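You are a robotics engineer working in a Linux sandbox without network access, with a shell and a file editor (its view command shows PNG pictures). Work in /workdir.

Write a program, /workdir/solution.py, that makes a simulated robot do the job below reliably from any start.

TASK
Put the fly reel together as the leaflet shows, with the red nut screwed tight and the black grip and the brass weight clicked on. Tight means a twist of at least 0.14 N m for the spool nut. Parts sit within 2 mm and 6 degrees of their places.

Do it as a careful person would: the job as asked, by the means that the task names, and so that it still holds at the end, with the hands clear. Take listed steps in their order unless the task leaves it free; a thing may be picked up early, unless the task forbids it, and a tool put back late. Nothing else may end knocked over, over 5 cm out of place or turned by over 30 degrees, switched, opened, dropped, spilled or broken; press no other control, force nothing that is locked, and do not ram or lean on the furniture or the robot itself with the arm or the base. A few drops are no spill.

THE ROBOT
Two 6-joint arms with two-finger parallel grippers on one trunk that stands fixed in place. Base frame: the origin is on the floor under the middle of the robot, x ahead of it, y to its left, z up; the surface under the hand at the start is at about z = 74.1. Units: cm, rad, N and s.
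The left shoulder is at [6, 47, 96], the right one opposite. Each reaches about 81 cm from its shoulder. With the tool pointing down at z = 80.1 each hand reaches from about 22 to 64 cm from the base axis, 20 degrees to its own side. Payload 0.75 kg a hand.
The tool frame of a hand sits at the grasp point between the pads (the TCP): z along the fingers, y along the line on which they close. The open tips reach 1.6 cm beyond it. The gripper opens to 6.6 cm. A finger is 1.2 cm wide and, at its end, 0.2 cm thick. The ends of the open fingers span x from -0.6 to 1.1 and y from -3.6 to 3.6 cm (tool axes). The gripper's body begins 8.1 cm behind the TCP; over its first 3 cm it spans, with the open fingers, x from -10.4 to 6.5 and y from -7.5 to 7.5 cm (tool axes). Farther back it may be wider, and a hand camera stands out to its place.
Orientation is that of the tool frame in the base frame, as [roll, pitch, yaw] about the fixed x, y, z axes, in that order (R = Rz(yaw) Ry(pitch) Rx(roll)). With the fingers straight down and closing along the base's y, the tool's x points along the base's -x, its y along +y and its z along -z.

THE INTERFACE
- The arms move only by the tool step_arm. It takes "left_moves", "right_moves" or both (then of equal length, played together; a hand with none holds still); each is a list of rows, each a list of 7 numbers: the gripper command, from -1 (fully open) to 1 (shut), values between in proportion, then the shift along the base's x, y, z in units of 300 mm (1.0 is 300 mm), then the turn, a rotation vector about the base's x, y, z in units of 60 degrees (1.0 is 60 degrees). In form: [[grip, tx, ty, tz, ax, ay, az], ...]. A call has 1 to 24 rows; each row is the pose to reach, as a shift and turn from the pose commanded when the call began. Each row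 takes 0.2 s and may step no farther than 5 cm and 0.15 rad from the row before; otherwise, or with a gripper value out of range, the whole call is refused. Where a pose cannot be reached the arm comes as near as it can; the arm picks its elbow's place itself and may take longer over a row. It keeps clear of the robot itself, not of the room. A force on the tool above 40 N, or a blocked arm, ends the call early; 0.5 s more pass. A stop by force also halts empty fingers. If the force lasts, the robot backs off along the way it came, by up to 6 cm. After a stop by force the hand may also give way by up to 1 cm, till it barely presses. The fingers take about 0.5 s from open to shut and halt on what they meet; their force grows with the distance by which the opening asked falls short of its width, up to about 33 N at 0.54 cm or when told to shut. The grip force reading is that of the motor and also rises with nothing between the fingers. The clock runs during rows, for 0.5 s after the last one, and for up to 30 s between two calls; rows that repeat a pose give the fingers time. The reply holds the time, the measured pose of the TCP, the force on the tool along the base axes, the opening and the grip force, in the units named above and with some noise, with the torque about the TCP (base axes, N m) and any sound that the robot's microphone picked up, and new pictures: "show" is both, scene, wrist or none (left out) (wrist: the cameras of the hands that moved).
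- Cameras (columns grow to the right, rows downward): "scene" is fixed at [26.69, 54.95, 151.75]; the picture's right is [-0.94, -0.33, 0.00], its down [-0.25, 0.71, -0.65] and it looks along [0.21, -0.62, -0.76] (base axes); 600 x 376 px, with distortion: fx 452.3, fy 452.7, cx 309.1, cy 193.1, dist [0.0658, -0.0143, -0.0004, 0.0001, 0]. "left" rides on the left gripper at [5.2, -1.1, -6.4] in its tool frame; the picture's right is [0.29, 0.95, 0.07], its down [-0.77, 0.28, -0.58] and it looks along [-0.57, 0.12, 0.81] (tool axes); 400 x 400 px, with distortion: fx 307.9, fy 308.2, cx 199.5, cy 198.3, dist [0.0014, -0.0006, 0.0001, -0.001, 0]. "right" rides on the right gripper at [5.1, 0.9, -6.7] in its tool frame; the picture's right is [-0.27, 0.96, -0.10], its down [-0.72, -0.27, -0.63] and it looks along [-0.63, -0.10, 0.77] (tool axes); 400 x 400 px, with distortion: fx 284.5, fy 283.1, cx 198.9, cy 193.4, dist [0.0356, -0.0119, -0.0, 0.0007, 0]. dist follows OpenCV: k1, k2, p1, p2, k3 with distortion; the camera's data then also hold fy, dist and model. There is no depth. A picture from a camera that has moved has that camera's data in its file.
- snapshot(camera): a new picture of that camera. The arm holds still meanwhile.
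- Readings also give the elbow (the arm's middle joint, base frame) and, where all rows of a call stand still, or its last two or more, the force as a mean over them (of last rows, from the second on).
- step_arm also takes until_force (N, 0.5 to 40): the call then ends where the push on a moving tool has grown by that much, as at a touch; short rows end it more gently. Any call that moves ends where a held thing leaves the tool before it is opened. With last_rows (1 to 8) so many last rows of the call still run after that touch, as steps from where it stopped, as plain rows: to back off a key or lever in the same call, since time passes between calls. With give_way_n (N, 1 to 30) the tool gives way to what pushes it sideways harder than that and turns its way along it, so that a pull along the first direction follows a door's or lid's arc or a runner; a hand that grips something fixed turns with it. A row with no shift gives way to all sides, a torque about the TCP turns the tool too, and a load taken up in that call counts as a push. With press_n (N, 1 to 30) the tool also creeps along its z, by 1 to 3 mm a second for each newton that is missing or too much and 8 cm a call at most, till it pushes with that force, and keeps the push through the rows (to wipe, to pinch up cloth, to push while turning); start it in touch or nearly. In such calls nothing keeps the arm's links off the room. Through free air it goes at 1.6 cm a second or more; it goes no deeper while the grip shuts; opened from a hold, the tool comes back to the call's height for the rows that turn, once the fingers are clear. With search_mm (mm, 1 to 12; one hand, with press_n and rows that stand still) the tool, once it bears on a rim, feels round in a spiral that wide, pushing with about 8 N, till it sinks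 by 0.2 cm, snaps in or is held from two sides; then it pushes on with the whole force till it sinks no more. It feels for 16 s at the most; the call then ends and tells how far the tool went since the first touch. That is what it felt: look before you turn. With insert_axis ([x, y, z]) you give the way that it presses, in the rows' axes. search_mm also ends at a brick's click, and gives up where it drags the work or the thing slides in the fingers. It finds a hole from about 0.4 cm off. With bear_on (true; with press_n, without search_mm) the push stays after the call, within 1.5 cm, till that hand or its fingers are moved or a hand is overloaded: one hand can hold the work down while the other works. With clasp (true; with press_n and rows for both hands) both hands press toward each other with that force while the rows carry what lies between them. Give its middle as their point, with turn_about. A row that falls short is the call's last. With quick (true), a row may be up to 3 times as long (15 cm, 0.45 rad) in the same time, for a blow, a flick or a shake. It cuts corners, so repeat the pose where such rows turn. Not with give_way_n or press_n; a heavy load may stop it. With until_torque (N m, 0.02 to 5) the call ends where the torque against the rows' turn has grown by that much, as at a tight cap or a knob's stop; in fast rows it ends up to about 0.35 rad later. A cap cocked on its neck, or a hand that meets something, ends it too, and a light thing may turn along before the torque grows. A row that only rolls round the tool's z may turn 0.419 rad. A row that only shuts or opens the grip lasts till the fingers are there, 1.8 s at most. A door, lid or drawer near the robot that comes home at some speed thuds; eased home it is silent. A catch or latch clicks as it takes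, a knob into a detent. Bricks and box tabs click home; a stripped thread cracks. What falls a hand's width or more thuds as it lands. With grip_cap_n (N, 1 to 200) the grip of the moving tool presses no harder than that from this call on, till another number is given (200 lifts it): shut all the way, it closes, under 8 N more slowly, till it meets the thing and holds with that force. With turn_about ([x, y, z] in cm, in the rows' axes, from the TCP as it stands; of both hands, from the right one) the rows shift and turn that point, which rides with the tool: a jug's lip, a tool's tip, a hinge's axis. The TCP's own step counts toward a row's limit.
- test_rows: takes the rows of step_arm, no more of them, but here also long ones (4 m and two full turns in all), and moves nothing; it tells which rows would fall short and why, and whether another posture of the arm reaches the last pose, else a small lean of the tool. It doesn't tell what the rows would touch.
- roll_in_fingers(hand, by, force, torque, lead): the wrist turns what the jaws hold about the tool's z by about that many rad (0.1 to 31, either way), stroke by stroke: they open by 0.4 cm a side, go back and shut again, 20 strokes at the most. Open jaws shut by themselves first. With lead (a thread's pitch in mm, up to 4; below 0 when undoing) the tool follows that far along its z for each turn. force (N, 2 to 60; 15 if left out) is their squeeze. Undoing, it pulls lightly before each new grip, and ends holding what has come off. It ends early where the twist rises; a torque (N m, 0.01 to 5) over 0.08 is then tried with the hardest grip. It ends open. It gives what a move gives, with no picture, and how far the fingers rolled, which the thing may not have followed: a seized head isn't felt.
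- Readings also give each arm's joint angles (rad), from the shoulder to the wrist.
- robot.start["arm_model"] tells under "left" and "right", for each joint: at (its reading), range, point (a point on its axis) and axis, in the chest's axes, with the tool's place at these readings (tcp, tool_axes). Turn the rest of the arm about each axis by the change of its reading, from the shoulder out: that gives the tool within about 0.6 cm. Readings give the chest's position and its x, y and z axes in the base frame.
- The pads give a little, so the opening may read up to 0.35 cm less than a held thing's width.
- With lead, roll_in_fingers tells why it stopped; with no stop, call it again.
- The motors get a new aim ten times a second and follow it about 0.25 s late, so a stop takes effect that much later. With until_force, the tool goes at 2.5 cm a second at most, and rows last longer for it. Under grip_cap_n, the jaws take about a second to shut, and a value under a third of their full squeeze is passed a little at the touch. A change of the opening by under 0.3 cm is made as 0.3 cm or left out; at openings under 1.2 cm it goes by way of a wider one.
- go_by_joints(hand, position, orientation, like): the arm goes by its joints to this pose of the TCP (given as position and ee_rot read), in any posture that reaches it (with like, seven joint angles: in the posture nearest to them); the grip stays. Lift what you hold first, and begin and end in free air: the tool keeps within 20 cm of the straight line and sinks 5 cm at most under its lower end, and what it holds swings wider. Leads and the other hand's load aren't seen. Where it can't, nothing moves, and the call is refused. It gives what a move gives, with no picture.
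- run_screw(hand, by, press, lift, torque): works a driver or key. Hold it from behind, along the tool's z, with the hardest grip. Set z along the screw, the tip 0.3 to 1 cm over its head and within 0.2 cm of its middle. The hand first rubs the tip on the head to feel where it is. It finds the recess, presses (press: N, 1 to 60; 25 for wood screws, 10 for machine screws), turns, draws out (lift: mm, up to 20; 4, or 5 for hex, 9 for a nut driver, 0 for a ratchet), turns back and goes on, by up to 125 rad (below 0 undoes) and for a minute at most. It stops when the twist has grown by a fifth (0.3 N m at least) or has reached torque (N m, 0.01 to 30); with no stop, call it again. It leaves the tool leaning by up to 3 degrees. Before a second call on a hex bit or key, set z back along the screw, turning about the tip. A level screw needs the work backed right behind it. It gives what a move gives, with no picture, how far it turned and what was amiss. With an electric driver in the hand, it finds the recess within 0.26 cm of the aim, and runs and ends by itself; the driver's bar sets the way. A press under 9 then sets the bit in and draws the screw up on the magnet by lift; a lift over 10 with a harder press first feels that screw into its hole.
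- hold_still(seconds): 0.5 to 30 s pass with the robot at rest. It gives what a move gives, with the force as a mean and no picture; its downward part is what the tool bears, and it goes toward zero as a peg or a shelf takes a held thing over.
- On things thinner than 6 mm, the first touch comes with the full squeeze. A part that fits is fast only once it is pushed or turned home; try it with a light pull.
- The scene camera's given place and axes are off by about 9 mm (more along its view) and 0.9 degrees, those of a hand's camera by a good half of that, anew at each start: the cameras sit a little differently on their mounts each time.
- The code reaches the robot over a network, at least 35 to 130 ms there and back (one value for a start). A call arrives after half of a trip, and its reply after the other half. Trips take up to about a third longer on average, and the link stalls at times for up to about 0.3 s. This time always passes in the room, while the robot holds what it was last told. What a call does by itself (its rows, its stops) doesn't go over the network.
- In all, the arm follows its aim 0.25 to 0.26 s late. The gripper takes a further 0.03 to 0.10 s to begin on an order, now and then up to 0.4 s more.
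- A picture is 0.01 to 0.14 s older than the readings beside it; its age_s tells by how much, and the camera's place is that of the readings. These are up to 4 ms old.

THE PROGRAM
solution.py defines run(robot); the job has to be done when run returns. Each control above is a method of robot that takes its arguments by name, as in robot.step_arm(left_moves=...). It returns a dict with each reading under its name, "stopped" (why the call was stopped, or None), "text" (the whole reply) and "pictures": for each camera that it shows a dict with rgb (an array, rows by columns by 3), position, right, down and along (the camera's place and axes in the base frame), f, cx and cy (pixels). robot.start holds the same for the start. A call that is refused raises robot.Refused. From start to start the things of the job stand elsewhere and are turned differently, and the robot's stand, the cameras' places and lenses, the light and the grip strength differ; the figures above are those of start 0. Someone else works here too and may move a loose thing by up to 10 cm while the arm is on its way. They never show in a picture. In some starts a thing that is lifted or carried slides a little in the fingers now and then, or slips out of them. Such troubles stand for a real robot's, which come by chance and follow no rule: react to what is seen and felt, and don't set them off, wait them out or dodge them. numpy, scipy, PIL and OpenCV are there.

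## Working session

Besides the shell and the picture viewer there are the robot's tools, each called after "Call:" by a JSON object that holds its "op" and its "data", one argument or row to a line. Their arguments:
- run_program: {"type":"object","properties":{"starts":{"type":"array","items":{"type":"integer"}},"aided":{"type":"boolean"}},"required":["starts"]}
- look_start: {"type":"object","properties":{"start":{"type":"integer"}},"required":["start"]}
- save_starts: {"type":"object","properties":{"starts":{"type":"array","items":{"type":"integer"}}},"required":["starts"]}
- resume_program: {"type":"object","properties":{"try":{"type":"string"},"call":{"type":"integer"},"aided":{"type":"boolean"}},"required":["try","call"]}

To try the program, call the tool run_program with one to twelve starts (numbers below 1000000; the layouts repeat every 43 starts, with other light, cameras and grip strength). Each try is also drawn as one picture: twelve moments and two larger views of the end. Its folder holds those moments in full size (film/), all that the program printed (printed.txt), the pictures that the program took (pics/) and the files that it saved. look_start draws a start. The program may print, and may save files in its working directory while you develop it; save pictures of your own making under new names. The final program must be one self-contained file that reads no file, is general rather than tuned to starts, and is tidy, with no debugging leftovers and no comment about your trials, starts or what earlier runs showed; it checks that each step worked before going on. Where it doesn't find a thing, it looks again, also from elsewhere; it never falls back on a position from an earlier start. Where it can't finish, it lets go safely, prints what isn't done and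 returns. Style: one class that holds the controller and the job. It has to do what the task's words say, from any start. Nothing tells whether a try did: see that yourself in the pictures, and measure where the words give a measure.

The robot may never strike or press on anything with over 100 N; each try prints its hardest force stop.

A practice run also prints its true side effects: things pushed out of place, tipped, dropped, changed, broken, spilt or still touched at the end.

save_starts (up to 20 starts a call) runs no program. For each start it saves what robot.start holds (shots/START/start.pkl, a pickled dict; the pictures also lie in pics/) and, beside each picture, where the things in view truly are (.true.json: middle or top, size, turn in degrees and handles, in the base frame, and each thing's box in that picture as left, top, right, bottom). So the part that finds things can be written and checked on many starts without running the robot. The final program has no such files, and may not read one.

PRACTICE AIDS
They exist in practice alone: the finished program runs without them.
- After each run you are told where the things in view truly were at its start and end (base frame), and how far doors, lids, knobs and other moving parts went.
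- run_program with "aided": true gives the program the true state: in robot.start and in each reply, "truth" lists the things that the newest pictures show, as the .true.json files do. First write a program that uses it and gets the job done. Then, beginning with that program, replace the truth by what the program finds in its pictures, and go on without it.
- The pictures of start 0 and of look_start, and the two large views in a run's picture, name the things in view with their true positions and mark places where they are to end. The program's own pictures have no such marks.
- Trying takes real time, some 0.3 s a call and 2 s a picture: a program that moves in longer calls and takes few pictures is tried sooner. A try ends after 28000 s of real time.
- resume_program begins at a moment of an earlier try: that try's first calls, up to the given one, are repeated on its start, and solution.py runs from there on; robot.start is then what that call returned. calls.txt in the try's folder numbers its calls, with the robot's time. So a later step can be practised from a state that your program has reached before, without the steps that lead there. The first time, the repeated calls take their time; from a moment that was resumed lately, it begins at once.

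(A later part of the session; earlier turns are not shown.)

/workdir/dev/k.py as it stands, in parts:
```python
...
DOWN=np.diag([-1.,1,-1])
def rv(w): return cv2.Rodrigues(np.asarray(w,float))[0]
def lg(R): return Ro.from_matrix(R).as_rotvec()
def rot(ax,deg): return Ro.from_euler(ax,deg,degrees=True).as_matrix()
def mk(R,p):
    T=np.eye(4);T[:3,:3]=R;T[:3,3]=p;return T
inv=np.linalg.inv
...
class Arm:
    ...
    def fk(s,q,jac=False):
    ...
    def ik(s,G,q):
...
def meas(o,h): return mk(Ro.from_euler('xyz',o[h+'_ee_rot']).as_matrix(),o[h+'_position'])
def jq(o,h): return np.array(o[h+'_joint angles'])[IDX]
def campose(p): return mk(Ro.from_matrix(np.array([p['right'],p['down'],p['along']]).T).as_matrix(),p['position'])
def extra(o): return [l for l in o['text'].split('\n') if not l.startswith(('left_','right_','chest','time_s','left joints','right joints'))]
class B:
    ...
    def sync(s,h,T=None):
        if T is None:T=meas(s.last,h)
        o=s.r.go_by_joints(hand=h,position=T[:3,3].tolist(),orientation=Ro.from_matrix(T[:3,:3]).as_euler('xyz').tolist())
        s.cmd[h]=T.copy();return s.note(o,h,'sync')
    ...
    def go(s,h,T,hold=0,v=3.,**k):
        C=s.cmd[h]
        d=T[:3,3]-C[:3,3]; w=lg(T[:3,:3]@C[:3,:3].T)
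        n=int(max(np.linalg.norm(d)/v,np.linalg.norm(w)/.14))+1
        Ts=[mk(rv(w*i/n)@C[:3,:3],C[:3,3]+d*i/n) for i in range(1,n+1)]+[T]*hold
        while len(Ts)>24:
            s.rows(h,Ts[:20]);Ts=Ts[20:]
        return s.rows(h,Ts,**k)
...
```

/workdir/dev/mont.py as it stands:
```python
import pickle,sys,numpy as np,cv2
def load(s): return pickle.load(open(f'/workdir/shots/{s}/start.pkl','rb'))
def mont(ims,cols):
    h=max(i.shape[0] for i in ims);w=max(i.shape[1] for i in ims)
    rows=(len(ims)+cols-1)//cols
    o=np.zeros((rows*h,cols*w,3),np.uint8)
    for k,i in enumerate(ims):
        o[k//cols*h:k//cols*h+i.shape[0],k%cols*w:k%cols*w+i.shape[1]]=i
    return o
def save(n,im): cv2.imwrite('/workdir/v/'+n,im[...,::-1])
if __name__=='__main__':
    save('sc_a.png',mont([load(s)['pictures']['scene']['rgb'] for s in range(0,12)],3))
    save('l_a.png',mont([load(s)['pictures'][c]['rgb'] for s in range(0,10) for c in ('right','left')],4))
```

```bash
cd /workdir; python3 -c "import matplotlib; print(matplotlib.__version__)"; python3 - <<'E'
import sys; sys.path.insert(0,'/workdir/dev')
from k import *
np.set_printoptions(precision=1,suppress=True,linewidth=200)
L=pickle.load(open('/workdir/runs/005_start4/log.pkl','rb'))
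h='right';a=Arm(L[0],h)
q0=a.ik(L[3]['cmd'],a.at)
for i,o in enumerate(L[1:],1):
    qc=a.ik(o['cmd'],jq(o,h));qm=a.ik(meas(o,h),jq(o,h))
    J=a.fk(qm,True)[1];tau=J.T@np.r_[np.array(o[h+'_contact_force'])/100,o[h+'_moment']]
    if i<4 or i>93 or (i-4)%15 in(0,1,2,3,5,7,8,9,10,12): print(i,o['tag'],'%4.0f'%((qc-q0)[int(o['tag'][1])]*1000) if o['tag'][:1]=='j' else '',np.round((qm-qc)*1000).astype(int),tau)
E
```

```text
1   [ -1  10 -14   2  19  -3] [ 0.1  0.2 -0.1  0.  -0.   0.1]
2 sync  [0 4 0 0 0 1] [ 0.1 -1.6 -1.3  0.  -0.1 -0. ]
3   [-4  7 -5  2  2  4] [-0.3 -2.3 -2.6 -0.1 -0.5  0.1]
4 j0   60 [-4  8 -2  2  1  1] [-0.2 -2.4 -2.6 -0.2 -0.5 -0. ]
5 j0   50 [ 2  9  0  2  0 -3] [ 0.3 -0.7  0.1  0.1  0.3  0.1]
6 j0   40 [ 3  9 -1  2 -2 -3] [ 0.2 -1.8 -2.1  0.2 -0.4  0.1]
7 j0   30 [ 3 10 -1  1 -1 -2] [-0.2 -1.5 -1.6 -0.2 -0.5 -0.1]
9 j0   10 [ 4 10  5 -1 -7  0] [ 0.3 -1.2 -1.6  0.2 -0.6  0. ]
11 j0  -60 [ 2 10  4  0 -6  0] [ 0.6 -1.3 -1.9  0.2 -0.7 -0. ]
12 j0  -50 [-4 10  4  1 -6 -1] [-0.3 -0.6 -1.3 -0.1 -0.6  0. ]
13 j0  -40 [-4 10  5  1 -6  0] [-0.2 -0.6 -0.9 -0.1 -0.4  0.1]
14 j0  -30 [-3 10  5  1 -5  1] [-0.7 -1.1 -1.3 -0.2 -0.4  0. ]
16 j0  -10 [-3 10  4 -1 -6  3] [-0.1 -0.7 -0.9 -0.  -0.5  0. ]
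19 j1   60 [ 0  3  6  0 -6 -4] [ 0.2 -0.6  0.3  0.1  0.4  0. ]
20 j1   50 [ 0 13  6 -1 -4 -3] [ 0.2 -0.   0.4  0.1  0.1  0. ]
21 j1   40 [-1 22  7 -1 -3 -3] [ 0.3  0.3 -0.9  0.2 -0.8  0. ]
22 j1   30 [ 0 32  7 -1 -1 -3] [-0.   0.9 -1.5  0.  -1.3  0. ]
24 j1   10 [-1 40  6  0  0 -4] [-0.2  1.6  0.1 -0.1 -0.8 -0. ]
26 j1  -60 [-1 42  6  0  3 -4] [ 0.1  2.6  1.8  0.1 -0.2  0. ]
27 j1  -50 [-1 31  6  0  1 -4] [-0.3  1.6  0.6 -0.1 -0.5 -0. ]
28 j1  -40 [-2 21  7  1 -2 -5] [-0.2  0.8  1.6 -0.   0.5  0. ]
29 j1  -30 [-1 12  5  0  1 -4] [-0.1  0.8  3.3 -0.   1.6 -0. ]
31 j1  -10 [-1  5  6  0 -1 -4] [-0.3  0.   2.  -0.1  1.2 -0. ]
34 j2   60 [-1 25 -4  0 -1 -3] [-0.1 -0.4 -3.1 -0.1 -1.9  0. ]
35 j2   50 [ 0 26  5  1  5 -3] [-0.1  0.9  0.3  0.  -0.  -0. ]
36 j2   40 [-1 26 10  2  1 -3] [-0.2  1.  -0.2 -0.  -0.3  0. ]
37 j2   30 [ 0 25 19  1 -1 -3] [-0.2  1.8  2.  -0.   0.8  0. ]
39 j2   10 [ 0 24 22  1 -2 -2] [-0.4  2.7  2.9 -0.1  0.9  0. ]
41 j2  -60 [-1 24 14  2 -1 -3] [-0.   2.7  3.7  0.1  1.2  0.1]
42 j2  -50 [-1 25  3  2  1 -3] [ 0.1  0.7 -0.   0.1 -0.6  0. ]
43 j2  -40 [ 0 25  0  2 -1 -2] [ 0.  -0.5 -3.6  0.1 -2.2  0. ]
44 j2  -30 [ 0 26 -7  2  3 -3] [ 0.  -1.3 -3.9  0.  -2.3  0. ]
46 j2  -10 [-1 25 -8  2  1 -3] [-0.1 -1.  -3.2  0.  -2.   0. ]
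49 j3  120 [-3 25 10  0 -2 -2] [ 0.5  0.3 -0.8  0.1 -0.4 -0.1]
50 j3  100 [-3 25 10  4 -5 -3] [-0.5  0.1 -2.6  0.  -1.6  0.1]
51 j3   80 [-3 25 10  3 -5  0] [-0.2  0.5 -0.5  0.  -0.6  0. ]
52 j3   60 [-3 24 10  3 -6 -3] [-0.2  0.5 -0.7  0.1 -0.7  0.1]
54 j3   20 [-2 25 10  4 -6  0] [-0.4  1.1  1.  -0.   0.1  0.1]
56 j3 -120 [-1 25 10  4  2 -2] [-0.1  1.8  2.7  0.2  1.2  0.1]
57 j3 -100 [-1 25  9 -3  3 -1] [ 0.   1.5  2.5 -0.   1.2 -0.1]
58 j3  -80 [ 0 25 11 -4  1  0] [ 0.   2.1  2.6  0.   1.1 -0.1]
59 j3  -60 [ 1 24 11 -5  2  2] [-0.   1.4  2.  -0.   0.9 -0.1]
61 j3  -20 [ 0 25 11 -4  0  2] [-0.1  1.7  2.5 -0.1  1.  -0. ]
64 j4  120 [ 0 24  9  3 -2 -3] [ 0.3  1.8  2.2  0.1  0.4 -0. ]
65 j4  100 [ 0 25 10  1  6 -2] [0.1 1.4 1.8 0.1 0.8 0. ]
66 j4   80 [ 0 25  9  1 -1 -2] [-0.2  0.4 -1.3 -0.  -0.8  0. ]
67 j4   60 [ 0 24 10  1  9 -3] [0.1 1.9 2.7 0.1 1.2 0. ]
69 j4   20 [ 1 25  9 -1  8 -1] [ 0.1  1.5  1.5  0.   0.6 -0. ]
71 j4 -120 [ 0 24  7  1 11 -1] [0.  2.2 3.1 0.1 1.4 0. ]
72 j4 -100 [ 0 25  6  0 -4 -2] [-0.2  1.1 -0.4 -0.  -0.9  0. ]
73 j4  -80 [ 0 26  5  0  0 -1] [-0.1  1.2  0.4 -0.  -0.5  0. ]
74 j4  -60 [ 1 25  5  0 -6 -1] [-0.1  0.3 -1.3 -0.  -1.2 -0. ]
76 j4  -20 [ 1 25  6 -1 -6  0] [-0.1  0.2 -1.4  0.  -1.3  0. ]
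79 j5  120 [ 0 27  4  0  2 -3] [ 0.2  1.6  1.5  0.1  0.1 -0. ]
80 j5  100 [ 1 25  6 -1 -3  4] [-0.1 -0.4 -3.2  0.  -1.8  0. ]
81 j5   80 [ 0 25  6 -1  0 10] [-0.3  1.1  0.6 -0.  -0.3  0. ]
82 j5   60 [ 0 25  6  3  1  0] [-0.2  0.2 -1.1 -0.2 -0.8 -0. ]
84 j5   20 [ 0 25  7  1 -5  0] [-0.2  0.3 -0.8  0.  -0.9  0.1]
86 j5 -120 [ 2 25  6  0  2  9] [0.1 1.7 1.7 0.1 0.2 0. ]
87 j5 -100 [ 2 25  6  0  1 -7] [ 0.5  0.5 -0.4  0.2 -0.3 -0. ]
88 j5  -80 [ 2 26  5 -4 -3  6] [-0.5  0.8  0.3 -0.1 -0.3  0. ]
89 j5  -60 [ 1 26  5  0 -2 -5] [ 0.2  0.5 -1.8 -0.  -1.4 -0.1]
91 j5  -20 [ 2 25  6 -2  1 -3] [-0.1  1.3  1.4 -0.   0.1  0. ]
94 hold  [ 1 24  7  2 -2 -3] [ 0.5  0.2 -1.9  0.1 -1.3 -0. ]
95 hold  [ 1 24  7  2 -2 -3] [ 0.2  0.4 -2.1  0.  -1.6  0. ]
96 view  [ 1  8  1  2  3 -3] [ 0.4 -1.5 -2.7  0.1 -1.  -0. ]
97 view  [-1 26 -1  0  8  1] [-0.1  0.1 -3.4  0.1 -1.7  0.1]
98 view  [ 0  4 17 -2 -7 -2] [0.  1.6 5.1 0.  3.  0. ]
99 view  [ 0 40 -7  0  6  1] [-0.5 -0.3 -4.7 -0.1 -2.8  0. ]
100 view  [ -4  36 -10   8   9  -6] [ 0.8  0.2 -3.9 -0.2 -2.2  0. ]
101 view  [  0  -1  24  -1 -11  -1] [ 0.8  1.6  5.  -0.4  2.7  0. ]
102 view  [-1 37 -3  4  1 -2] [-0.4 -0.2 -4.4 -0.1 -2.6  0. ]
103 view  [-1  6  3  2 -4  2] [-0.3 -0.6 -0.  -0.   0.1  0. ]
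104 view  [  1   2  18  -5 -10   2] [ 0.9  1.4  4.6 -0.6  2.3 -0. ]
105 view  [-2 34  7  3 -5 -2] [-0.2  1.3 -0.1 -0.  -0.9 -0. ]
106 view  [-2  2 18  5 -9  2] [-0.7  1.3  4.9  0.5  2.7  0. ]
107 view  [ 3 36 -4 -1  4 -2] [-0.5  0.1 -3.9  0.4 -2.2 -0. ]
108 view  [-2  8 10  1  0  4] [-0.3  1.2  4.4  0.1  2.2  0.1]
109 view  [-5 34 -1  1 -1 -2] [ 0.6  0.3 -3.8 -0.3 -2.2  0.1]
110 view  [ 2 -1 21 -5 -9  3] [ 0.6  1.3  4.9 -0.5  2.8 -0. ]
111 view  [ -4  42 -10   3  11   4] [-0.3 -0.2 -4.2  0.  -2.5  0.1]
112 view  [  6  35  -6 -10   7   8] [-0.  -0.1 -3.7  0.3 -1.7 -0.1]
113 view  [-1 11  4  3  0  0] [-0.5  1.6  5.   0.3  2.9 -0.1]
114 view  [ 4 38 -1 -7 -3  8] [ 0.4 -0.9 -4.9  0.  -2.7  0. ]
115 view  [ 3 26 -3 -5 -6  1] [-0.3 -0.5 -3.4  0.3 -2.2 -0. ]
116 view  [ -3   1  22   4 -13  -1] [-1.2  1.3  4.5  0.3  2.4 -0. ]
117 view  [ 2 37  1  1 -4 -1] [ 0.3  0.1 -3.   0.  -2.2 -0. ]
118 view  [ 3  4 12 -4 -3  5] [ 1.2  1.6  5.1 -0.3  2.8  0. ]
119 view  [-3 38 -5  9  1 -4] [ 0.4 -0.  -4.  -0.5 -2.3  0. ]
120 view  [ 4  4 13 -2  0  0] [ 0.3  1.2  4.8 -0.   2.5 -0.1]
121 view  [ 4 34 -3  0  4  1] [-0.5 -0.1 -4.2  0.3 -2.2 -0.1]
122 view  [-3 10  9  6 -4 -5] [-0.6  1.3  4.9  0.3  2.9 -0. ]Traceback (most recent call last):
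  File "<string>", line 1, in <module>
    import matplotlib; print(matplotlib.__version__)
    ^^^^^^^^^^^^^^^^^
ModuleNotFoundError: No module named 'matplotlib'
```

```bash
cd /workdir; cat >> dev/mont.py <<'E'
def up(a,k=2): return cv2.resize(a[::-1,::-1].copy(),None,fx=k,fy=k,interpolation=cv2.INTER_CUBIC)
def pic(o): return list(o['pictures'].values())[0]
def lab(im,t):
    im=np.ascontiguousarray(im).copy();cv2.putText(im,str(t),(3,14),0,.45,(255,255,0),1,cv2.LINE_AA);return im
E
python3 - <<'E'
import sys; sys.path.insert(0,'/workdir/dev')
from k import *
from mont import *
np.set_printoptions(precision=2,suppress=True,linewidth=200)
L=pickle.load(open('/workdir/runs/005_start1/log.pkl','rb'))
h='right';a=Arm(L[0],h)
for i,o in list(enumerate(L))[76:96]:
    qc=a.ik(o['cmd'],jq(o,h));qm=a.ik(meas(o,h),jq(o,h))
    print(i,o['tag'],np.round((qm-qc)*1000).astype(int),np.round((jq(o,h)-qc)*1000).astype(int),meas(o,h)[:3,3]-o['cmd'][:3,3],o[h+'_contact_force'],o[h+'_moment'],o['time_s'])
save('a.png',mont([lab(up(pic(L[i])['rgb'],1),i) for i in (3,97,98,101,104,107,113,116)],4))
E
```

```text
76 j4 [ 0 22  5  1 -7 -1] [ 0 22  6  0 -6 -1] [-0.24 -0.07 -1.05] [1.5, 0.2, -3.0] [0.16, -0.24, -0.03] 79.8
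77 j4 [ 0 21  7  0 -2 -2] [ 0 22  6  0  0 -1] [-0.38 -0.13 -1.03] [-4.8, -1.3, -2.7] [0.16, -0.23, -0.02] 80.9
78 j4 [ 0 21  7 -1  7 -1] [ 0 22  6  0  9 -2] [-0.52 -0.24 -1.05] [-2.8, -0.5, -0.9] [-0.15, 0.21, 0.01] 81.9
79 j5 [ 0 22  5 -2  4 -3] [ 0 22  6 -2  4 -4] [-0.41 -0.2  -1.06] [-1.4, -1.0, -2.3] [-0.09, 0.06, 0.06] 82.9
80 j5 [ 1 22  5 -3  4  3] [ 0 22  6 -2  4  2] [-0.41 -0.2  -1.06] [-2.0, -0.7, -0.7] [-0.1, 0.07, 0.03] 84.0
81 j5 [ 0 22  5 -1  4  4] [ 0 22  6 -2  4  5] [-0.41 -0.2  -1.06] [-1.7, 0.3, -1.8] [-0.09, 0.08, -0.01] 85.0
82 j5 [ 0 22  5 -2  4  4] [ 0 22  6 -2  4  4] [-0.41 -0.2  -1.06] [-1.1, -0.2, -2.4] [-0.09, 0.1, 0.0] 86.0
83 j5 [ 1 22  5 -2  4  7] [ 0 22  6 -2  4  5] [-0.41 -0.2  -1.06] [1.6, 0.4, -1.6] [-0.14, 0.15, -0.01] 87.1
84 j5 [ 0 22  5 -1  4  4] [ 0 22  6 -2  4  4] [-0.41 -0.19 -1.06] [0.9, -0.2, -1.7] [-0.08, 0.17, 0.02] 88.1
85 j5 [ 1 23  4 -1  5  5] [ 0 22  6 -2  4  4] [-0.42 -0.17 -1.06] [1.7, -0.4, -0.9] [-0.1, 0.16, -0.02] 89.1
86 j5 [ 1 22  5 -2  4  5] [ 0 22  6 -2  4  4] [-0.42 -0.17 -1.06] [-1.3, -0.3, -1.6] [-0.1, 0.08, -0.04] 90.2
87 j5 [ 1 22  5 -2  3 -1] [ 0 22  6 -2  4 -2] [-0.4  -0.17 -1.06] [0.5, -0.1, 0.0] [-0.17, 0.22, 0.07] 91.2
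88 j5 [ 0 22  5 -1  1 -4] [ 0 22  6 -2  0 -5] [-0.37 -0.16 -1.04] [2.7, 1.6, 0.2] [-0.16, 0.22, 0.03] 92.2
89 j5 [ 1 21  7 -3 -4 -3] [ 0 22  6 -2 -2 -4] [-0.33 -0.14 -1.05] [3.0, 1.3, 0.0] [-0.17, 0.21, 0.08] 93.2
90 j5 [ 2 20  7 -3 -4  5] [ 2 22  6 -3 -2  4] [-0.34 -0.13 -1.04] [-2.9, -0.4, -2.4] [0.16, -0.2, -0.03] 94.3
91 j5 [ 1 21  6  0  2 -2] [ 2 22  6 -2  2 -2] [-0.42 -0.14 -1.04] [2.7, 1.5, 0.4] [-0.16, 0.25, 0.05] 95.3
92 j5 [ 1 21  6 -1 -1 -6] [ 2 22  6 -2 -2 -6] [-0.36 -0.11 -1.04] [2.4, 1.4, 0.1] [-0.17, 0.2, 0.11] 96.4
93 j5 [ 3 22  5 -4  1  9] [ 2 22  6 -3  0 10] [-0.39 -0.11 -1.04] [5.2, 2.5, -0.5] [-0.16, 0.21, 0.0] 97.4
94 hold [ 3 22  5 -4  1  9] [ 2 22  6 -3  0  8] [-0.39 -0.11 -1.04] [5.6, 2.7, -0.9] [-0.15, 0.28, 0.02] 100.0
95 hold [ 3 22  5 -4  1  9] [ 2 22  6 -3  0  8] [-0.39 -0.11 -1.04] [5.1, 2.9, -0.8] [-0.2, 0.21, 0.02] 110.7
```

View /workdir/v/a.png

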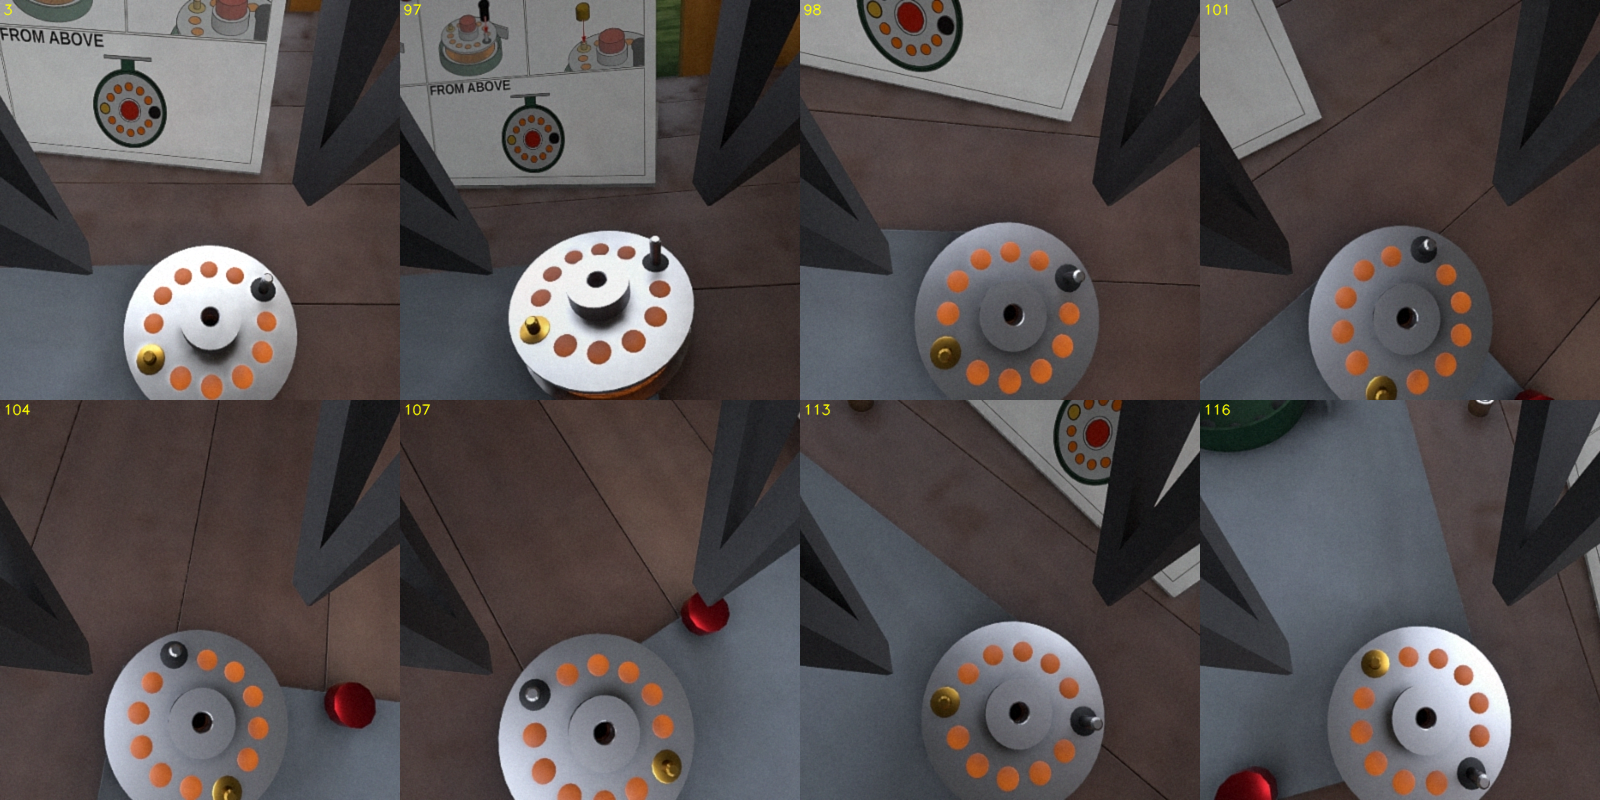

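```bash
cd /workdir; cat > dev/vis0.py <<'E'
from k import *
from scipy.optimize import least_squares
from scipy.ndimage import map_coordinates
def KD(p): return np.array([[p['f'],0,p['cx']],[0,p['fy'],p['cy']],[0,0,1.]]),np.array(p['dist'],float)
def proj(p,X):
    x=X[...,0]/X[...,2];y=X[...,1]/X[...,2];k1,k2,p1,p2,k3=p['dist'];r=x*x+y*y;g=1+r*(k1+r*(k2+r*k3))
    return np.stack([p['f']*(x*g+2*p1*x*y+p2*(r+2*x*x))+p['cx'],p['fy']*(y*g+p1*(r+2*y*y)+2*p2*x*y)+p['cy']],-1)
def rays(p,uv):
    K,D=KD(p);n=cv2.undistortPoints(np.asarray(uv,float).reshape(-1,1,2),K,D).reshape(-1,2)
    return np.c_[n,np.ones(len(n))]
def ap(T,X): return X@T[:3,:3].T+T[:3,3]
def circ(c,r,n):
    t=np.arange(n)*2*np.pi/n;u=np.c_[np.cos(t),np.sin(t),0*t]
    return np.array(c)+r*u,np.c_[-np.sin(t),np.cos(t),0*t]
def search(im,uv,nr,reach):
    s=np.arange(-reach-1,reach+1.01,.5)
    P=(uv[:,None]+nr[:,None]*s[None,:,None]).astype(np.float32)
    v=np.stack([map_coordinates(im[...,c],[P[...,1],P[...,0]],order=1,mode='nearest') for c in range(3)],-1)
    g=np.linalg.norm(v[:,2:]-v[:,:-2],axis=2);s=s[1:-1]
    k=g[:,1:-1].argmax(1)+1;i=np.arange(len(k));a,b,c=g[i,k-1],g[i,k],g[i,k+1]
    d=s[k]+.25*(a-c)/np.minimum(a-2*b+c,-1e-6)
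    ok=(b>=a)&(b>=c)&(b>4)&(P.min((1,2))>0)&(P.max((1,2))<399)
    return d,ok,b
def normals(p,T,X,Tg):
    uv=proj(p,ap(T,X));t=proj(p,ap(T,X+.01*Tg))-uv;t/=np.linalg.norm(t,axis=1)[:,None]
    return uv,np.c_[t[:,1],-t[:,0]]
def d6(x): return mk(rv(x[3:]),x[:3])
def refine(p,T,X,Tg,reaches=(4,2,1.5)):
    im=cv2.GaussianBlur(p['rgb'].astype(np.float32),(0,0),.7)
    for r in reaches:
        uv,n=normals(p,T,X,Tg);d,ok,_=search(im,uv,n,r);E=uv+n*d[:,None]
        f=lambda x:((proj(p,ap(T@d6(x),X[ok]))-E[ok])*n[ok]).sum(1)
        s=least_squares(f,np.zeros(6),loss='cauchy',f_scale=.4);T=T@d6(s.x)
    return T,np.median(np.abs(s.fun)),(E,n,ok)
def spool_model(R=3.25,r=.55,Rf=4.7):
    m=[circ([R*np.cos(a),R*np.sin(a),0],r,20) for a in np.radians([30,60,90,120,150,210,240,270,300,330])]+[circ([0,0,0],Rf,100)]
    return np.vstack([a for a,b in m]),np.vstack([b for a,b in m])
def spool_init(p,W,R=3.25):
    C=campose(p);im=cv2.GaussianBlur(p['rgb'].astype(np.float32),(0,0),1)
    m=((im[...,0]-im[...,2])>.25*im[...,0])&(im[...,0]-im[...,1]>.15*im[...,0])&(im[...,0]>110)
    n,l,st,ce=cv2.connectedComponentsWithStats(m.astype(np.uint8))
    ce=np.array([ce[i] for i in range(1,n) if 60<st[i,4]<700 and st[i,4]>.62*st[i,2]*st[i,3]])
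    d=rays(p,ce)@C[:3,:3].T;G=C[:3,3]+d*((W[2,3]-C[2,3])/d[:,2])[:,None];G=ap(inv(W),G)
    A=np.radians([30,60,90,120,150,210,240,270,300,330]);M=np.c_[R*np.cos(A),R*np.sin(A),0*A]
    best=None
    for g in G:
        for m_ in M:
            if np.linalg.norm(g-m_)>3:continue
            D=np.linalg.norm((G-(g-m_))[:,None]-M[None],axis=2);sc=np.minimum(D.min(0),.7).sum()
            if best is None or sc<best[0]:best=(sc,D)
    D=best[1];ok=D.min(0)<.7;uv=ce[D.argmin(0)[ok]];T=inv(C)@W
    s=least_squares(lambda x:(proj(p,ap(T@d6(x),M[ok]))-uv).ravel(),np.zeros(6),loss='soft_l1')
    return T@d6(s.x)
E
cat > dev/a2.py <<'E'
from vis0 import *
from mont import *
for st in(4,1):
    L=pickle.load(open(f'/workdir/runs/005_start{st}/log.pkl','rb'))
    t=[t for t in L[0]['truth'] if t['name']=='line spool'][0]
    W=mk(rot('z',t['yaw']),[*t['centre'][:2],t['foot_top_z'][0]+2.4])
    par=np.array([3.25,.55,4.7]);Ts={}
    for i in range(96,123):
        try:Ts[i]=spool_init(pic(L[i]),W)
        except Exception as e:print(i,e)
    for it in range(3):
        X,Tg=spool_model(*par);ps=[]
        for i in Ts:
            p=pic(L[i]);T,r,(E,n,ok)=refine(p,Ts[i],X[:200],Tg[:200]);Ts[i]=T
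            im=cv2.GaussianBlur(p['rgb'].astype(np.float32),(0,0),.7)
            uv,n=normals(p,T,X,Tg);d,ok,_=search(im,uv,n,8 if it==0 else 2);E=uv+n*d[:,None]
            s=least_squares(lambda x:((proj(p,ap(T@d6(x[:6]),spool_model(par[0],*x[6:])[0][ok]))-E[ok])*n[ok]).sum(1),np.r_[np.zeros(6),par[1:]],loss='cauchy',f_scale=.5)
            ps.append([*s.x[6:],r])
        par[1:]=np.median(ps,0)[:2];print(par,np.median(ps,0),np.std(ps,0))
    X,Tg=spool_model(*par);out=[]
    for i,o in enumerate(L):
        if i and o.get('pictures'):
            p=pic(o);T,r,_=refine(p,spool_init(p,W),X[:200],Tg[:200]);T,r,_=refine(p,T,X,Tg,(2,1.5));out.append((i,T,r))
    pickle.dump((W,out),open(f'/tmp/a2_{st}.pkl','wb'))
    cam=inv(meas(L[0],'right'))@campose(L[0]['pictures']['right'])
    for i,T,r in out:
        if i<5 or i>95 and i%2:
            M=meas(L[i],'right');Tt=W@inv(T)@inv(cam)
            print(i,'%.2f'%r,Tt[:3,3]-M[:3,3],np.degrees(lg(Tt[:3,:3]@M[:3,:3].T)),jq(L[i],'right'))
E
cd dev; python3 a2.py
```

```text
[3.25  0.555 4.933] [0.555 4.933 0.115] [0.003 0.004 0.024]
[3.25  0.555 4.933] [0.555 4.933 0.09 ] [0.003 0.004 0.017]
[3.25  0.555 4.933] [0.555 4.933 0.09 ] [0.003 0.004 0.018]
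3 0.09 [-0.012 -0.165  0.803] [-0.958 -0.303  0.212] [ 0.393  0.312  1.765  0.003  1.07  -0.002]
4 0.08 [-0.039 -0.075  0.803] [-0.922 -0.528  0.264] [ 0.454  0.312  1.768  0.002  1.066 -0.003]
97 0.16 [-0.346 -0.064  0.646] [-0.569 -0.377  0.824] [ 0.396  0.103  2.227  0.003  0.496 -0.007]
99 0.09 [-0.183  0.003  0.706] [-0.91  -0.879  0.255] [0.405 0.354 1.789 0.002 1.037 0.754]
101 0.09 [-0.057 -0.218  0.638] [-1.335 -0.659 -0.015] [0.258 0.583 1.431 0.197 1.435 0.55 ]
103 0.09 [-0.205  0.608  0.804] [-0.52  -1.643  0.605] [ 0.67   0.36   1.812 -0.394  1.063  1.929]
105 0.11 [-0.107  0.311  0.668] [-1.351 -1.514  0.35 ] [0.417 0.354 1.792 0.003 1.03  2.162]
107 0.08 [-0.302  0.031  0.626] [-1.616 -0.644  0.412] [0.182 0.258 2.004 0.445 0.841 1.63 ]
109 0.11 [-0.333  0.413  0.697] [-0.301 -1.229  0.673] [ 0.641  0.243  2.037 -0.449  0.805  1.464]
111 0.10 [ 0.142 -0.215  0.714] [-1.182 -0.075  0.293] [ 0.393  0.374  1.758  0.002  1.054 -0.646]
113 0.10 [0.282 0.042 0.81 ] [-1.175 -0.949  0.1  ] [ 0.524  0.632  1.344 -0.169  1.487 -0.482]
115 0.12 [ 0.114 -0.448  0.452] [-1.694  0.258  0.708] [ 0.152  0.37   1.82   0.405  1.016 -1.822]
117 0.12 [0.306 0.027 0.687] [-1.681 -0.779  0.256] [ 0.412  0.38   1.751  0.     1.044 -2.035]
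119 0.07 [0.256 0.453 0.874] [-1.242 -0.615  0.223] [ 0.654  0.316  1.918 -0.429  0.911 -1.525]
121 0.13 [-0.2   -0.376  0.533] [-1.097  0.262  0.747] [ 0.211  0.194  2.107  0.417  0.681 -1.141]
[3.25  0.564 4.931] [0.564 4.931 0.232] [0.004 0.003 0.07 ]
[3.25  0.564 4.932] [0.564 4.932 0.105] [0.004 0.003 0.015]
[3.25  0.564 4.932] [0.564 4.932 0.104] [0.004 0.003 0.017]
3 0.12 [0.303 0.203 0.576] [ 0.155  0.491 -1.619] [0.403 0.354 1.737 0.002 1.056 0.   ]
4 0.09 [0.173 0.327 0.533] [ 0.232  0.272 -1.597] [0.461 0.356 1.738 0.002 1.056 0.   ]
97 0.10 [0.123 0.016 0.531] [ 0.601  0.294 -1.777] [0.403 0.15  2.196 0.002 0.487 0.002]
99 0.09 [ 0.254 -0.039  0.431] [ 0.426  0.263 -1.766] [0.386 0.401 1.761 0.005 1.021 0.726]
101 0.13 [ 0.435 -0.052  0.372] [ 0.114  0.212 -1.418] [0.25  0.642 1.374 0.188 1.433 0.546]
103 0.10 [-0.028 -0.136  0.446] [ 0.898  0.071 -1.673] [ 0.634  0.382  1.808 -0.394  1.038  1.897]
105 0.15 [-0.035 -0.319  0.419] [ 0.988 -0.065 -1.68 ] [0.38  0.368 1.812 0.003 0.995 2.126]
107 0.10 [ 0.061 -0.574  0.373] [ 1.034  0.34  -1.679] [0.14  0.29  2.019 0.463 0.812 1.571]
109 0.11 [ 0.017 -0.095  0.424] [ 0.827  0.279 -1.73 ] [ 0.614  0.276  2.014 -0.443  0.792  1.436]
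111 0.09 [0.082 0.317 0.411] [ 0.13   0.032 -1.687] [ 0.414  0.403  1.754  0.     1.028 -0.63 ]
113 0.12 [0.004 0.443 0.253] [-0.022 -0.556 -1.385] [ 0.536  0.66   1.342 -0.166  1.463 -0.471]
115 0.10 [0.029 0.042 0.616] [ 0.234  0.063 -1.758] [ 0.166  0.367  1.857  0.415  0.99  -1.824]
117 0.10 [-0.334  0.143  0.446] [ 0.562 -0.448 -1.654] [ 0.424  0.368  1.812 -0.009  0.998 -2.014]
119 0.10 [-0.555  0.176  0.247] [ 0.697 -0.433 -1.516] [ 0.67   0.319  1.974 -0.452  0.866 -1.477]
121 0.10 [0.1   0.046 0.594] [ 0.344  0.239 -1.831] [ 0.232  0.215  2.107  0.417  0.656 -1.124]
```

```bash
cd /workdir/dev; sed -i 's/R=3.25/R=3.1/g' vis0.py; sed -i 's/\[3.25,.55,4.7\]/[3.1,.53,4.7]/; s/if i<5 or i>95 and i%2/if 0/' a2.py; python3 a2.py; cat > a3.py <<'E'
from vis0 import *
np.set_printoptions(precision=2,suppress=True,linewidth=200)
for st in(4,1):
    L=pickle.load(open(f'/workdir/runs/005_start{st}/log.pkl','rb'));h='right';a=Arm(L[0],h)
    W,out=pickle.load(open(f'/tmp/a2_{st}.pkl','rb'))
    cams=[inv(meas(L[i],h))@campose(pic(L[i])) for i,_,_ in out]
    cam=mk(Ro.from_matrix([c[:3,:3] for c in cams]).mean().as_matrix(),np.mean([c[:3,3] for c in cams],0))
    print('cam spread',np.std([c[:3,3] for c in cams],0),np.std([np.degrees(lg(c[:3,:3]@cam[:3,:3].T)) for c in cams],0))
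    Q=[a.ik(campose(pic(L[i]))@inv(cam),jq(L[i],h)) for i,_,_ in out]
    def res(x,full=False):
        r=[]
        for q,(i,T,_) in zip(Q,out):
            Wp=a.fk(q+x[:6])@d6(x[6:12])@cam@T;Wt=W@d6(np.r_[x[12:15],0,0,x[15]])
            r.append(np.r_[(Wp[:3,3]-Wt[:3,3])*10,np.degrees(lg(Wp[:3,:3]@Wt[:3,:3].T))])
        if full:return np.array(r)
        return np.r_[(np.array(r)*[1,1,1,2,2,2]).ravel(),x[:6]/.05,x[6:9]/.5,x[9:12]/.01,x[12:14]/.03,x[14]/.3,x[15]/.005]
    s=least_squares(res,np.zeros(16));x=s.x
    print('dq deg',np.degrees(x[:6]),'cam',x[6:9],np.degrees(x[9:12]),'W',x[12:])
    r=res(x,True);r0=res(x*0,True);print('rms',r.std(0))
    for k,(i,_,_) in enumerate(out):
        if st==4 and (i<94 and (i-4)%15 in(0,1,3,7,8,10) or i>95 and i%3==0): print(i,L[i]['tag'],r0[k],r[k])
E
python3 a3.py
```

```text
[3.1   0.529 4.705] [0.529 4.705 0.09 ] [0.003 0.004 0.018]
[3.1   0.529 4.706] [0.529 4.706 0.09 ] [0.003 0.004 0.018]
[3.1   0.529 4.706] [0.529 4.706 0.09 ] [0.003 0.004 0.018]
[3.1   0.538 4.704] [0.538 4.704 0.14 ] [0.004 0.003 0.06 ]
[3.1   0.538 4.704] [0.538 4.704 0.104] [0.004 0.002 0.016]
[3.1   0.538 4.704] [0.538 4.704 0.104] [0.004 0.002 0.017]Traceback (most recent call last):
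  File "/workdir/dev/a3.py", line 6, in <module>
    cams=[inv(meas(L[i],h))@campose(pic(L[i])) for i,_,_ in out]
                                    ^^^
NameError: name 'pic' is not defined
```

```bash
cd /workdir/dev; sed -i '1a from mont import *' a3.py; python3 a3.py
```

```text
cam spread [0.02 0.01 0.02] [0.05 0.04 0.03]
dq deg [ 0.71  0.26 -0.14 -1.63 -0.19  1.06] cam [-0.05 -0.2   0.  ] [-0.46  0.04  0.04] W [-0.    0.01 -0.07  0.  ]
rms [0.18 0.17 0.14 0.07 0.1  0.05]
4 j0 [-3.66  2.5   0.19  0.84  0.46 -0.17] [-0.35  0.01  0.06  0.   -0.01 -0.02]
5 j0 [-3.2   2.05  0.19  0.91  0.31 -0.11] [ 0.08 -0.45  0.04  0.06 -0.16  0.04]
7 j0 [-3.05  2.65  0.27  0.83  0.37 -0.17] [ 0.13  0.08 -0.03 -0.02 -0.08 -0.02]
11 j0 [-2.45  3.23  0.9   0.88  0.28 -0.18] [ 0.21  0.32 -0.02 -0.   -0.09 -0.03]
12 j0 [-2.55  2.88  0.7   0.81  0.4  -0.17] [ 0.13 -0.02 -0.19 -0.08  0.03 -0.01]
14 j0 [-2.7   2.89  0.86  0.84  0.43 -0.15] [ 0.1   0.07  0.12 -0.04  0.04  0.  ]
19 j1 [-2.94  2.4   0.5   0.9   0.55 -0.19] [-0.16 -0.02 -0.1   0.02  0.12  0.01]
20 j1 [-2.77  2.5   0.76  0.87  0.37 -0.22] [ 0.01  0.07  0.15 -0.01 -0.05 -0.01]
22 j1 [-2.71  2.41  0.38  0.86  0.46 -0.23] [ 0.07 -0.03 -0.24 -0.02  0.04 -0.02]
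26 j1 [-3.06  2.94  0.58  0.87  0.35 -0.16] [ 0.04  0.07  0.09  0.   -0.07 -0.03]
27 j1 [-3.14  2.95  0.54  0.87  0.37 -0.15] [-0.04  0.09  0.05  0.   -0.05 -0.02]
29 j1 [-3.59  2.71  0.4   0.8   0.34 -0.15] [-0.49 -0.14 -0.08 -0.06 -0.08 -0.03]
34 j2 [-3.03  2.28  0.47  0.8   0.42 -0.19] [-0.16 -0.27 -0.08 -0.09 -0.01  0.03]
35 j2 [-2.71  2.21  0.45  0.88  0.41 -0.26] [ 0.15 -0.36 -0.1  -0.01 -0.03 -0.04]
37 j2 [-2.9   2.47  0.51  0.94  0.36 -0.22] [-0.04 -0.08 -0.05  0.06 -0.07 -0.01]
41 j2 [-2.71  2.88  0.39  0.96  0.34 -0.13] [ 0.3   0.16 -0.15  0.1  -0.08 -0.01]
42 j2 [-2.73  2.84  0.48  0.99  0.39 -0.12] [ 0.28  0.12 -0.06  0.13 -0.03 -0.01]
44 j2 [-3.11  2.86  0.72  0.96  0.4  -0.12] [-0.11  0.15  0.18  0.1  -0.02  0.01]
49 j3 [-2.56  3.27  1.11  0.97  0.38 -0.2 ] [-0.25  0.32  0.17  0.05  0.04 -0.04]
50 j3 [-2.47  2.73  0.91  0.94  0.31 -0.15] [-0.09 -0.15  0.03  0.03 -0.04  0.02]
52 j3 [-2.5   2.89  0.66  0.86  0.39 -0.15] [ 0.09  0.11 -0.1  -0.03  0.01  0.02]
56 j3 [-3.38  2.13  0.13  0.68  0.51 -0.14] [ 0.12 -0.14 -0.06 -0.16  0.01  0.05]
57 j3 [-3.17  2.44  0.24  0.85  0.44 -0.19] [ 0.27  0.13  0.01  0.01 -0.05  0.  ]
59 j3 [-3.35  2.76  0.27  0.89  0.39 -0.21] [-0.1   0.31 -0.07  0.04 -0.08 -0.03]
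64 j4 [-3.02  3.08  0.74  1.07  0.4  -0.1 ] [ 0.18 -0.21  0.1   0.07 -0.08  0.03]
65 j4 [-3.35  3.01  0.73  0.99  0.56 -0.12] [-0.17 -0.2   0.11  0.01  0.08  0.01]
67 j4 [-3.08  2.7   0.68  0.92  0.39 -0.15] [ 0.02 -0.32  0.09 -0.03 -0.06 -0.  ]
71 j4 [-2.61  2.13  0.45  0.96  0.31 -0.13] [ 0.08  0.06 -0.02  0.19 -0.07  0.09]
72 j4 [-2.53  2.2   0.53  1.02  0.33 -0.22] [ 0.17  0.11  0.06  0.25 -0.04  0.  ]
74 j4 [-2.83  2.51  0.31  0.9   0.42 -0.21] [-0.04  0.23 -0.18  0.09  0.03 -0.01]
79 j5 [-3.38  2.32  0.48  0.82  0.68 -0.32] [-0.55 -0.41 -0.05 -0.03  0.2  -0.14]
80 j5 [-2.76  2.71  0.28  0.84  0.42 -0.15] [ 0.08  0.01 -0.24 -0.01 -0.05  0.02]
82 j5 [-2.69  2.55  0.57  0.91  0.34 -0.15] [ 0.18 -0.15  0.02  0.05 -0.11  0.02]
86 j5 [-3.11  2.57  0.71  0.9   0.34 -0.14] [-0.06  0.02  0.16 -0.01 -0.04  0.03]
87 j5 [-3.08  2.48  0.44  0.91  0.31 -0.17] [-0.04 -0.06 -0.11  0.01 -0.07  0.  ]
89 j5 [-2.77  2.43  0.46  0.91  0.34 -0.17] [ 0.23 -0.12 -0.08  0.03 -0.06  0.  ]
96 view [-2.87  2.56  0.46  0.83  0.39 -0.16] [-0.01  0.08 -0.07 -0.02 -0.02  0.03]
99 view [-2.01  2.53  0.59  0.94  0.85 -0.22] [-0.16 -0.11  0.17  0.13  0.09  0.01]
102 view [-0.86  1.99  0.42  0.94  1.21 -0.23] [ 0.17 -0.27  0.11 -0.05  0.18  0.01]
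105 view [-0.4   1.32  0.32  1.37  1.43 -0.24] [ 0.18 -0.07  0.06  0.08  0.32  0.01]
108 view [-1.73  2.7   0.42  0.96  1.03  0.02] [ 0.04 -0.01  0.03  0.12  0.2   0.23]
111 view [-3.15  1.77  0.49  1.03  0.09 -0.17] [ 0.02  0.11 -0.21 -0.05 -0.12  0.03]
114 view [-3.12  0.72  0.51  1.34  0.22 -0.22] [-0.01  0.11 -0.09 -0.04  0.01 -0.01]
117 view [-2.42 -0.12  0.51  1.57  0.65 -0.17] [-0.02 -0.1  -0.02 -0.07  0.26  0.05]
120 view [-3.37  1.82  0.53  1.1   0.1  -0.24] [-0.08  0.09 -0.01  0.04 -0.12 -0.05]
cam spread [0.02 0.02 0.02] [0.03 0.04 0.03]
dq deg [-0.3  -0.06  0.21  0.71 -0.33  1.2 ] cam [-0.51  0.02  0.33] [0.28 0.34 0.05] W [-0.    0.01 -0.07 -0.  ]
rms [0.18 0.13 0.14 0.07 0.1  0.02]
```

```bash
cd /workdir
cat > dev/e3.py <<'E'
def run(robot):
    b=B(robot); h='right'; a=b.arm[h]
    T={t['name']:t for t in robot.start['truth']}
    try:
        z=T['rubber work mat']['foot_top_z'][1]
        b.g[h]=1
        P=mk(rot('z',40)@DOWN,[36,-22,z+6])
        b.go(h,b.cmd[h],hold=1)
        b.sync(h,P)
        for i in range(5): b.go(h,P,tag='zero')
        q0=a.ik(P,a.at)
        for j in(4,3):
          for d in [*range(2,16,2),*range(12,-14,-2),0]:
            q=q0.copy();q[j]+=d*.001
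            b.go(h,a.fk(q),tag=f'j{j} {d}')
        for i in range(1,11): b.go(h,mk(P[:3,:3],P[:3,3]-[0,0,.2*i]),tag='dz')
        b.go(h,mk(P[:3,:3],[36,-22,z-1]),until_force=6,v=.5,tag='touch')
        b.go(h,b.cmd[h],tag='zero')
        b.go(h,b.cmd[h],tag='zero')
        for i in range(10): b.go(h,mk(b.cmd[h][:3,:3],b.cmd[h][:3,3]-[0,0,.5]),tag='push')
        b.sync(h,P)
        b.go(h,b.cmd[h],tag='zero')
        b.go(h,mk(P[:3,:3],[36,-22,z+2.5]),tag='near')
        b.go(h,b.cmd[h],hold=9,press_n=10,tag='press')
        b.go(h,b.cmd[h],tag='zero')
        b.go(h,b.cmd[h],hold=9,press_n=10,search_mm=4,tag='search')
        b.go(h,b.cmd[h],tag='zero')
        b.sync(h,P)
        for i in range(6): b.sync(h,mk(P[:3,:3],P[:3,3]+[.1*i,0,0]))
    finally:
        pickle.dump(b.log,open('log.pkl','wb'))
E
cat dev/k.py dev/e3.py > solution.py
cat > dev/show.py <<'E'
import sys
from k import *
np.set_printoptions(precision=2,suppress=True,linewidth=200)
L=pickle.load(open(f'/workdir/runs/{sys.argv[1]}/log.pkl','rb'))
for i,o in list(enumerate(L))[int(sys.argv[2]):int(sys.argv[3])]:
    h=o['hand'];a=Arm(L[0],h)
    qc=a.ik(o['cmd'],jq(o,h));qm=a.ik(meas(o,h),jq(o,h))
    print(i,o['tag'],np.round((qm-qc)*1000).astype(int),meas(o,h)[:3,3],o[h+'_contact_force'],o['time_s'],*extra(o))
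E
```

```text
(no output)
```

Call:
{"op": "run_program", "data": {
  "starts": [4],
  "aided": true
}}

```text
start 4: the program ran to its end; ended at 89 s after 86 calls; force stops 2, the hardest at 53 N; side effects: none; picture: runs/006_start4/film.png
truly, at the start (base frame, cm): reel frame middle [45.2, -10.6, 77.5], turned -94.0 degrees; cork washer middle [37.0, 10.7, 76.3], turned -90.0 degrees; click gear middle [43.2, 8.7, 76.3], turned 75.0 degrees; ball bearing middle [46.1, 14.8, 75.2], turned 66.0 degrees; line spool middle [43.8, -30.6, 76.7], turned -124.0 degrees; spool nut middle [48.4, -22.3, 75.3], turned -151.0 degrees; crank grip middle [35.9, -9.8, 75.4], turned -102.0 degrees; counterweight middle [27.5, -18.4, 74.9], turned 45.0 degrees; washer rest middle [43.2, 8.7, 75.3], turned 72.0 degrees; rubber work mat middle [44.0, -10.5, 74.4], turned -94.0 degrees; fly reel leaflet middle [73.6, -5.5, 87.5], turned -92.0 degrees
truly, at the end (base frame, cm): reel frame middle [45.2, -10.6, 77.5], turned -94.0 degrees; cork washer middle [37.0, 10.7, 76.3], turned -90.0 degrees; click gear middle [43.2, 8.7, 76.3], turned 75.0 degrees; ball bearing middle [46.1, 14.8, 75.2], turned 66.0 degrees; line spool middle [43.8, -30.6, 76.7], turned -124.0 degrees; spool nut middle [48.4, -22.3, 75.3], turned -151.0 degrees; crank grip middle [36.3, -9.9, 75.4], turned -24.0 degrees; counterweight middle [27.5, -18.4, 74.9], turned 45.0 degrees; rubber work mat middle [44.0, -10.5, 74.4], turned -94.0 degrees; washer rest middle [43.2, 8.7, 75.3], turned 72.0 degrees; fly reel leaflet middle [73.6, -5.5, 87.5], turned -92.0 degrees
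60 touch ["stopped in row 7 (right hand): the force on the tool changed by as much as was asked; the commanded pose now lies on the row's line, as far along as the tool got"]
66 push ['stops so far: 1, the hardest at 53 N', 'stopped in row 1 (right hand): the force on the tool passed its limit at 53 N (the readings are from after the stop); the commanded pose is now the measured one']
67 push ['stops so far: 1, the hardest at 53 N']
68 push ['stops so far: 1, the hardest at 53 N']
69 push ['stops so far: 1, the hardest at 53 N']
70 push ['stops so far: 2, the hardest at 53 N', 'stopped in row 1 (right hand): the force on the tool passed its limit at 42 N (the readings are from after the stop); the commanded pose is now the measured one']
71 push ['stops so far: 2, the hardest at 53 N']
72 push ['stops so far: 2, the hardest at 53 N']
73 sync ['stops so far: 2, the hardest at 53 N']
74 zero ['stops so far: 2, the hardest at 53 N']
75 near ['stops so far: 2, the hardest at 53 N']
76 press ['stops so far: 2, the hardest at 53 N']
77 zero ['stops so far: 2, the hardest at 53 N']
78 search ['the right tool went since the first touch: [0.02, 0.09, 0.02]', 'stops so far: 2, the hardest at 53 N']
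79 zero ['stops so far: 2, the hardest at 53 N']
80 sync ['stops so far: 2, the hardest at 53 N']
81 sync ['stops so far: 2, the hardest at 53 N']
82 sync ['stops so far: 2, the hardest at 53 N']
83 sync ['stops so far: 2, the hardest at 53 N']
84 sync ['stops so far: 2, the hardest at 53 N']
85 sync ['stops so far: 2, the hardest at 53 N']
86 sync ['stops so far: 2, the hardest at 53 N']
```

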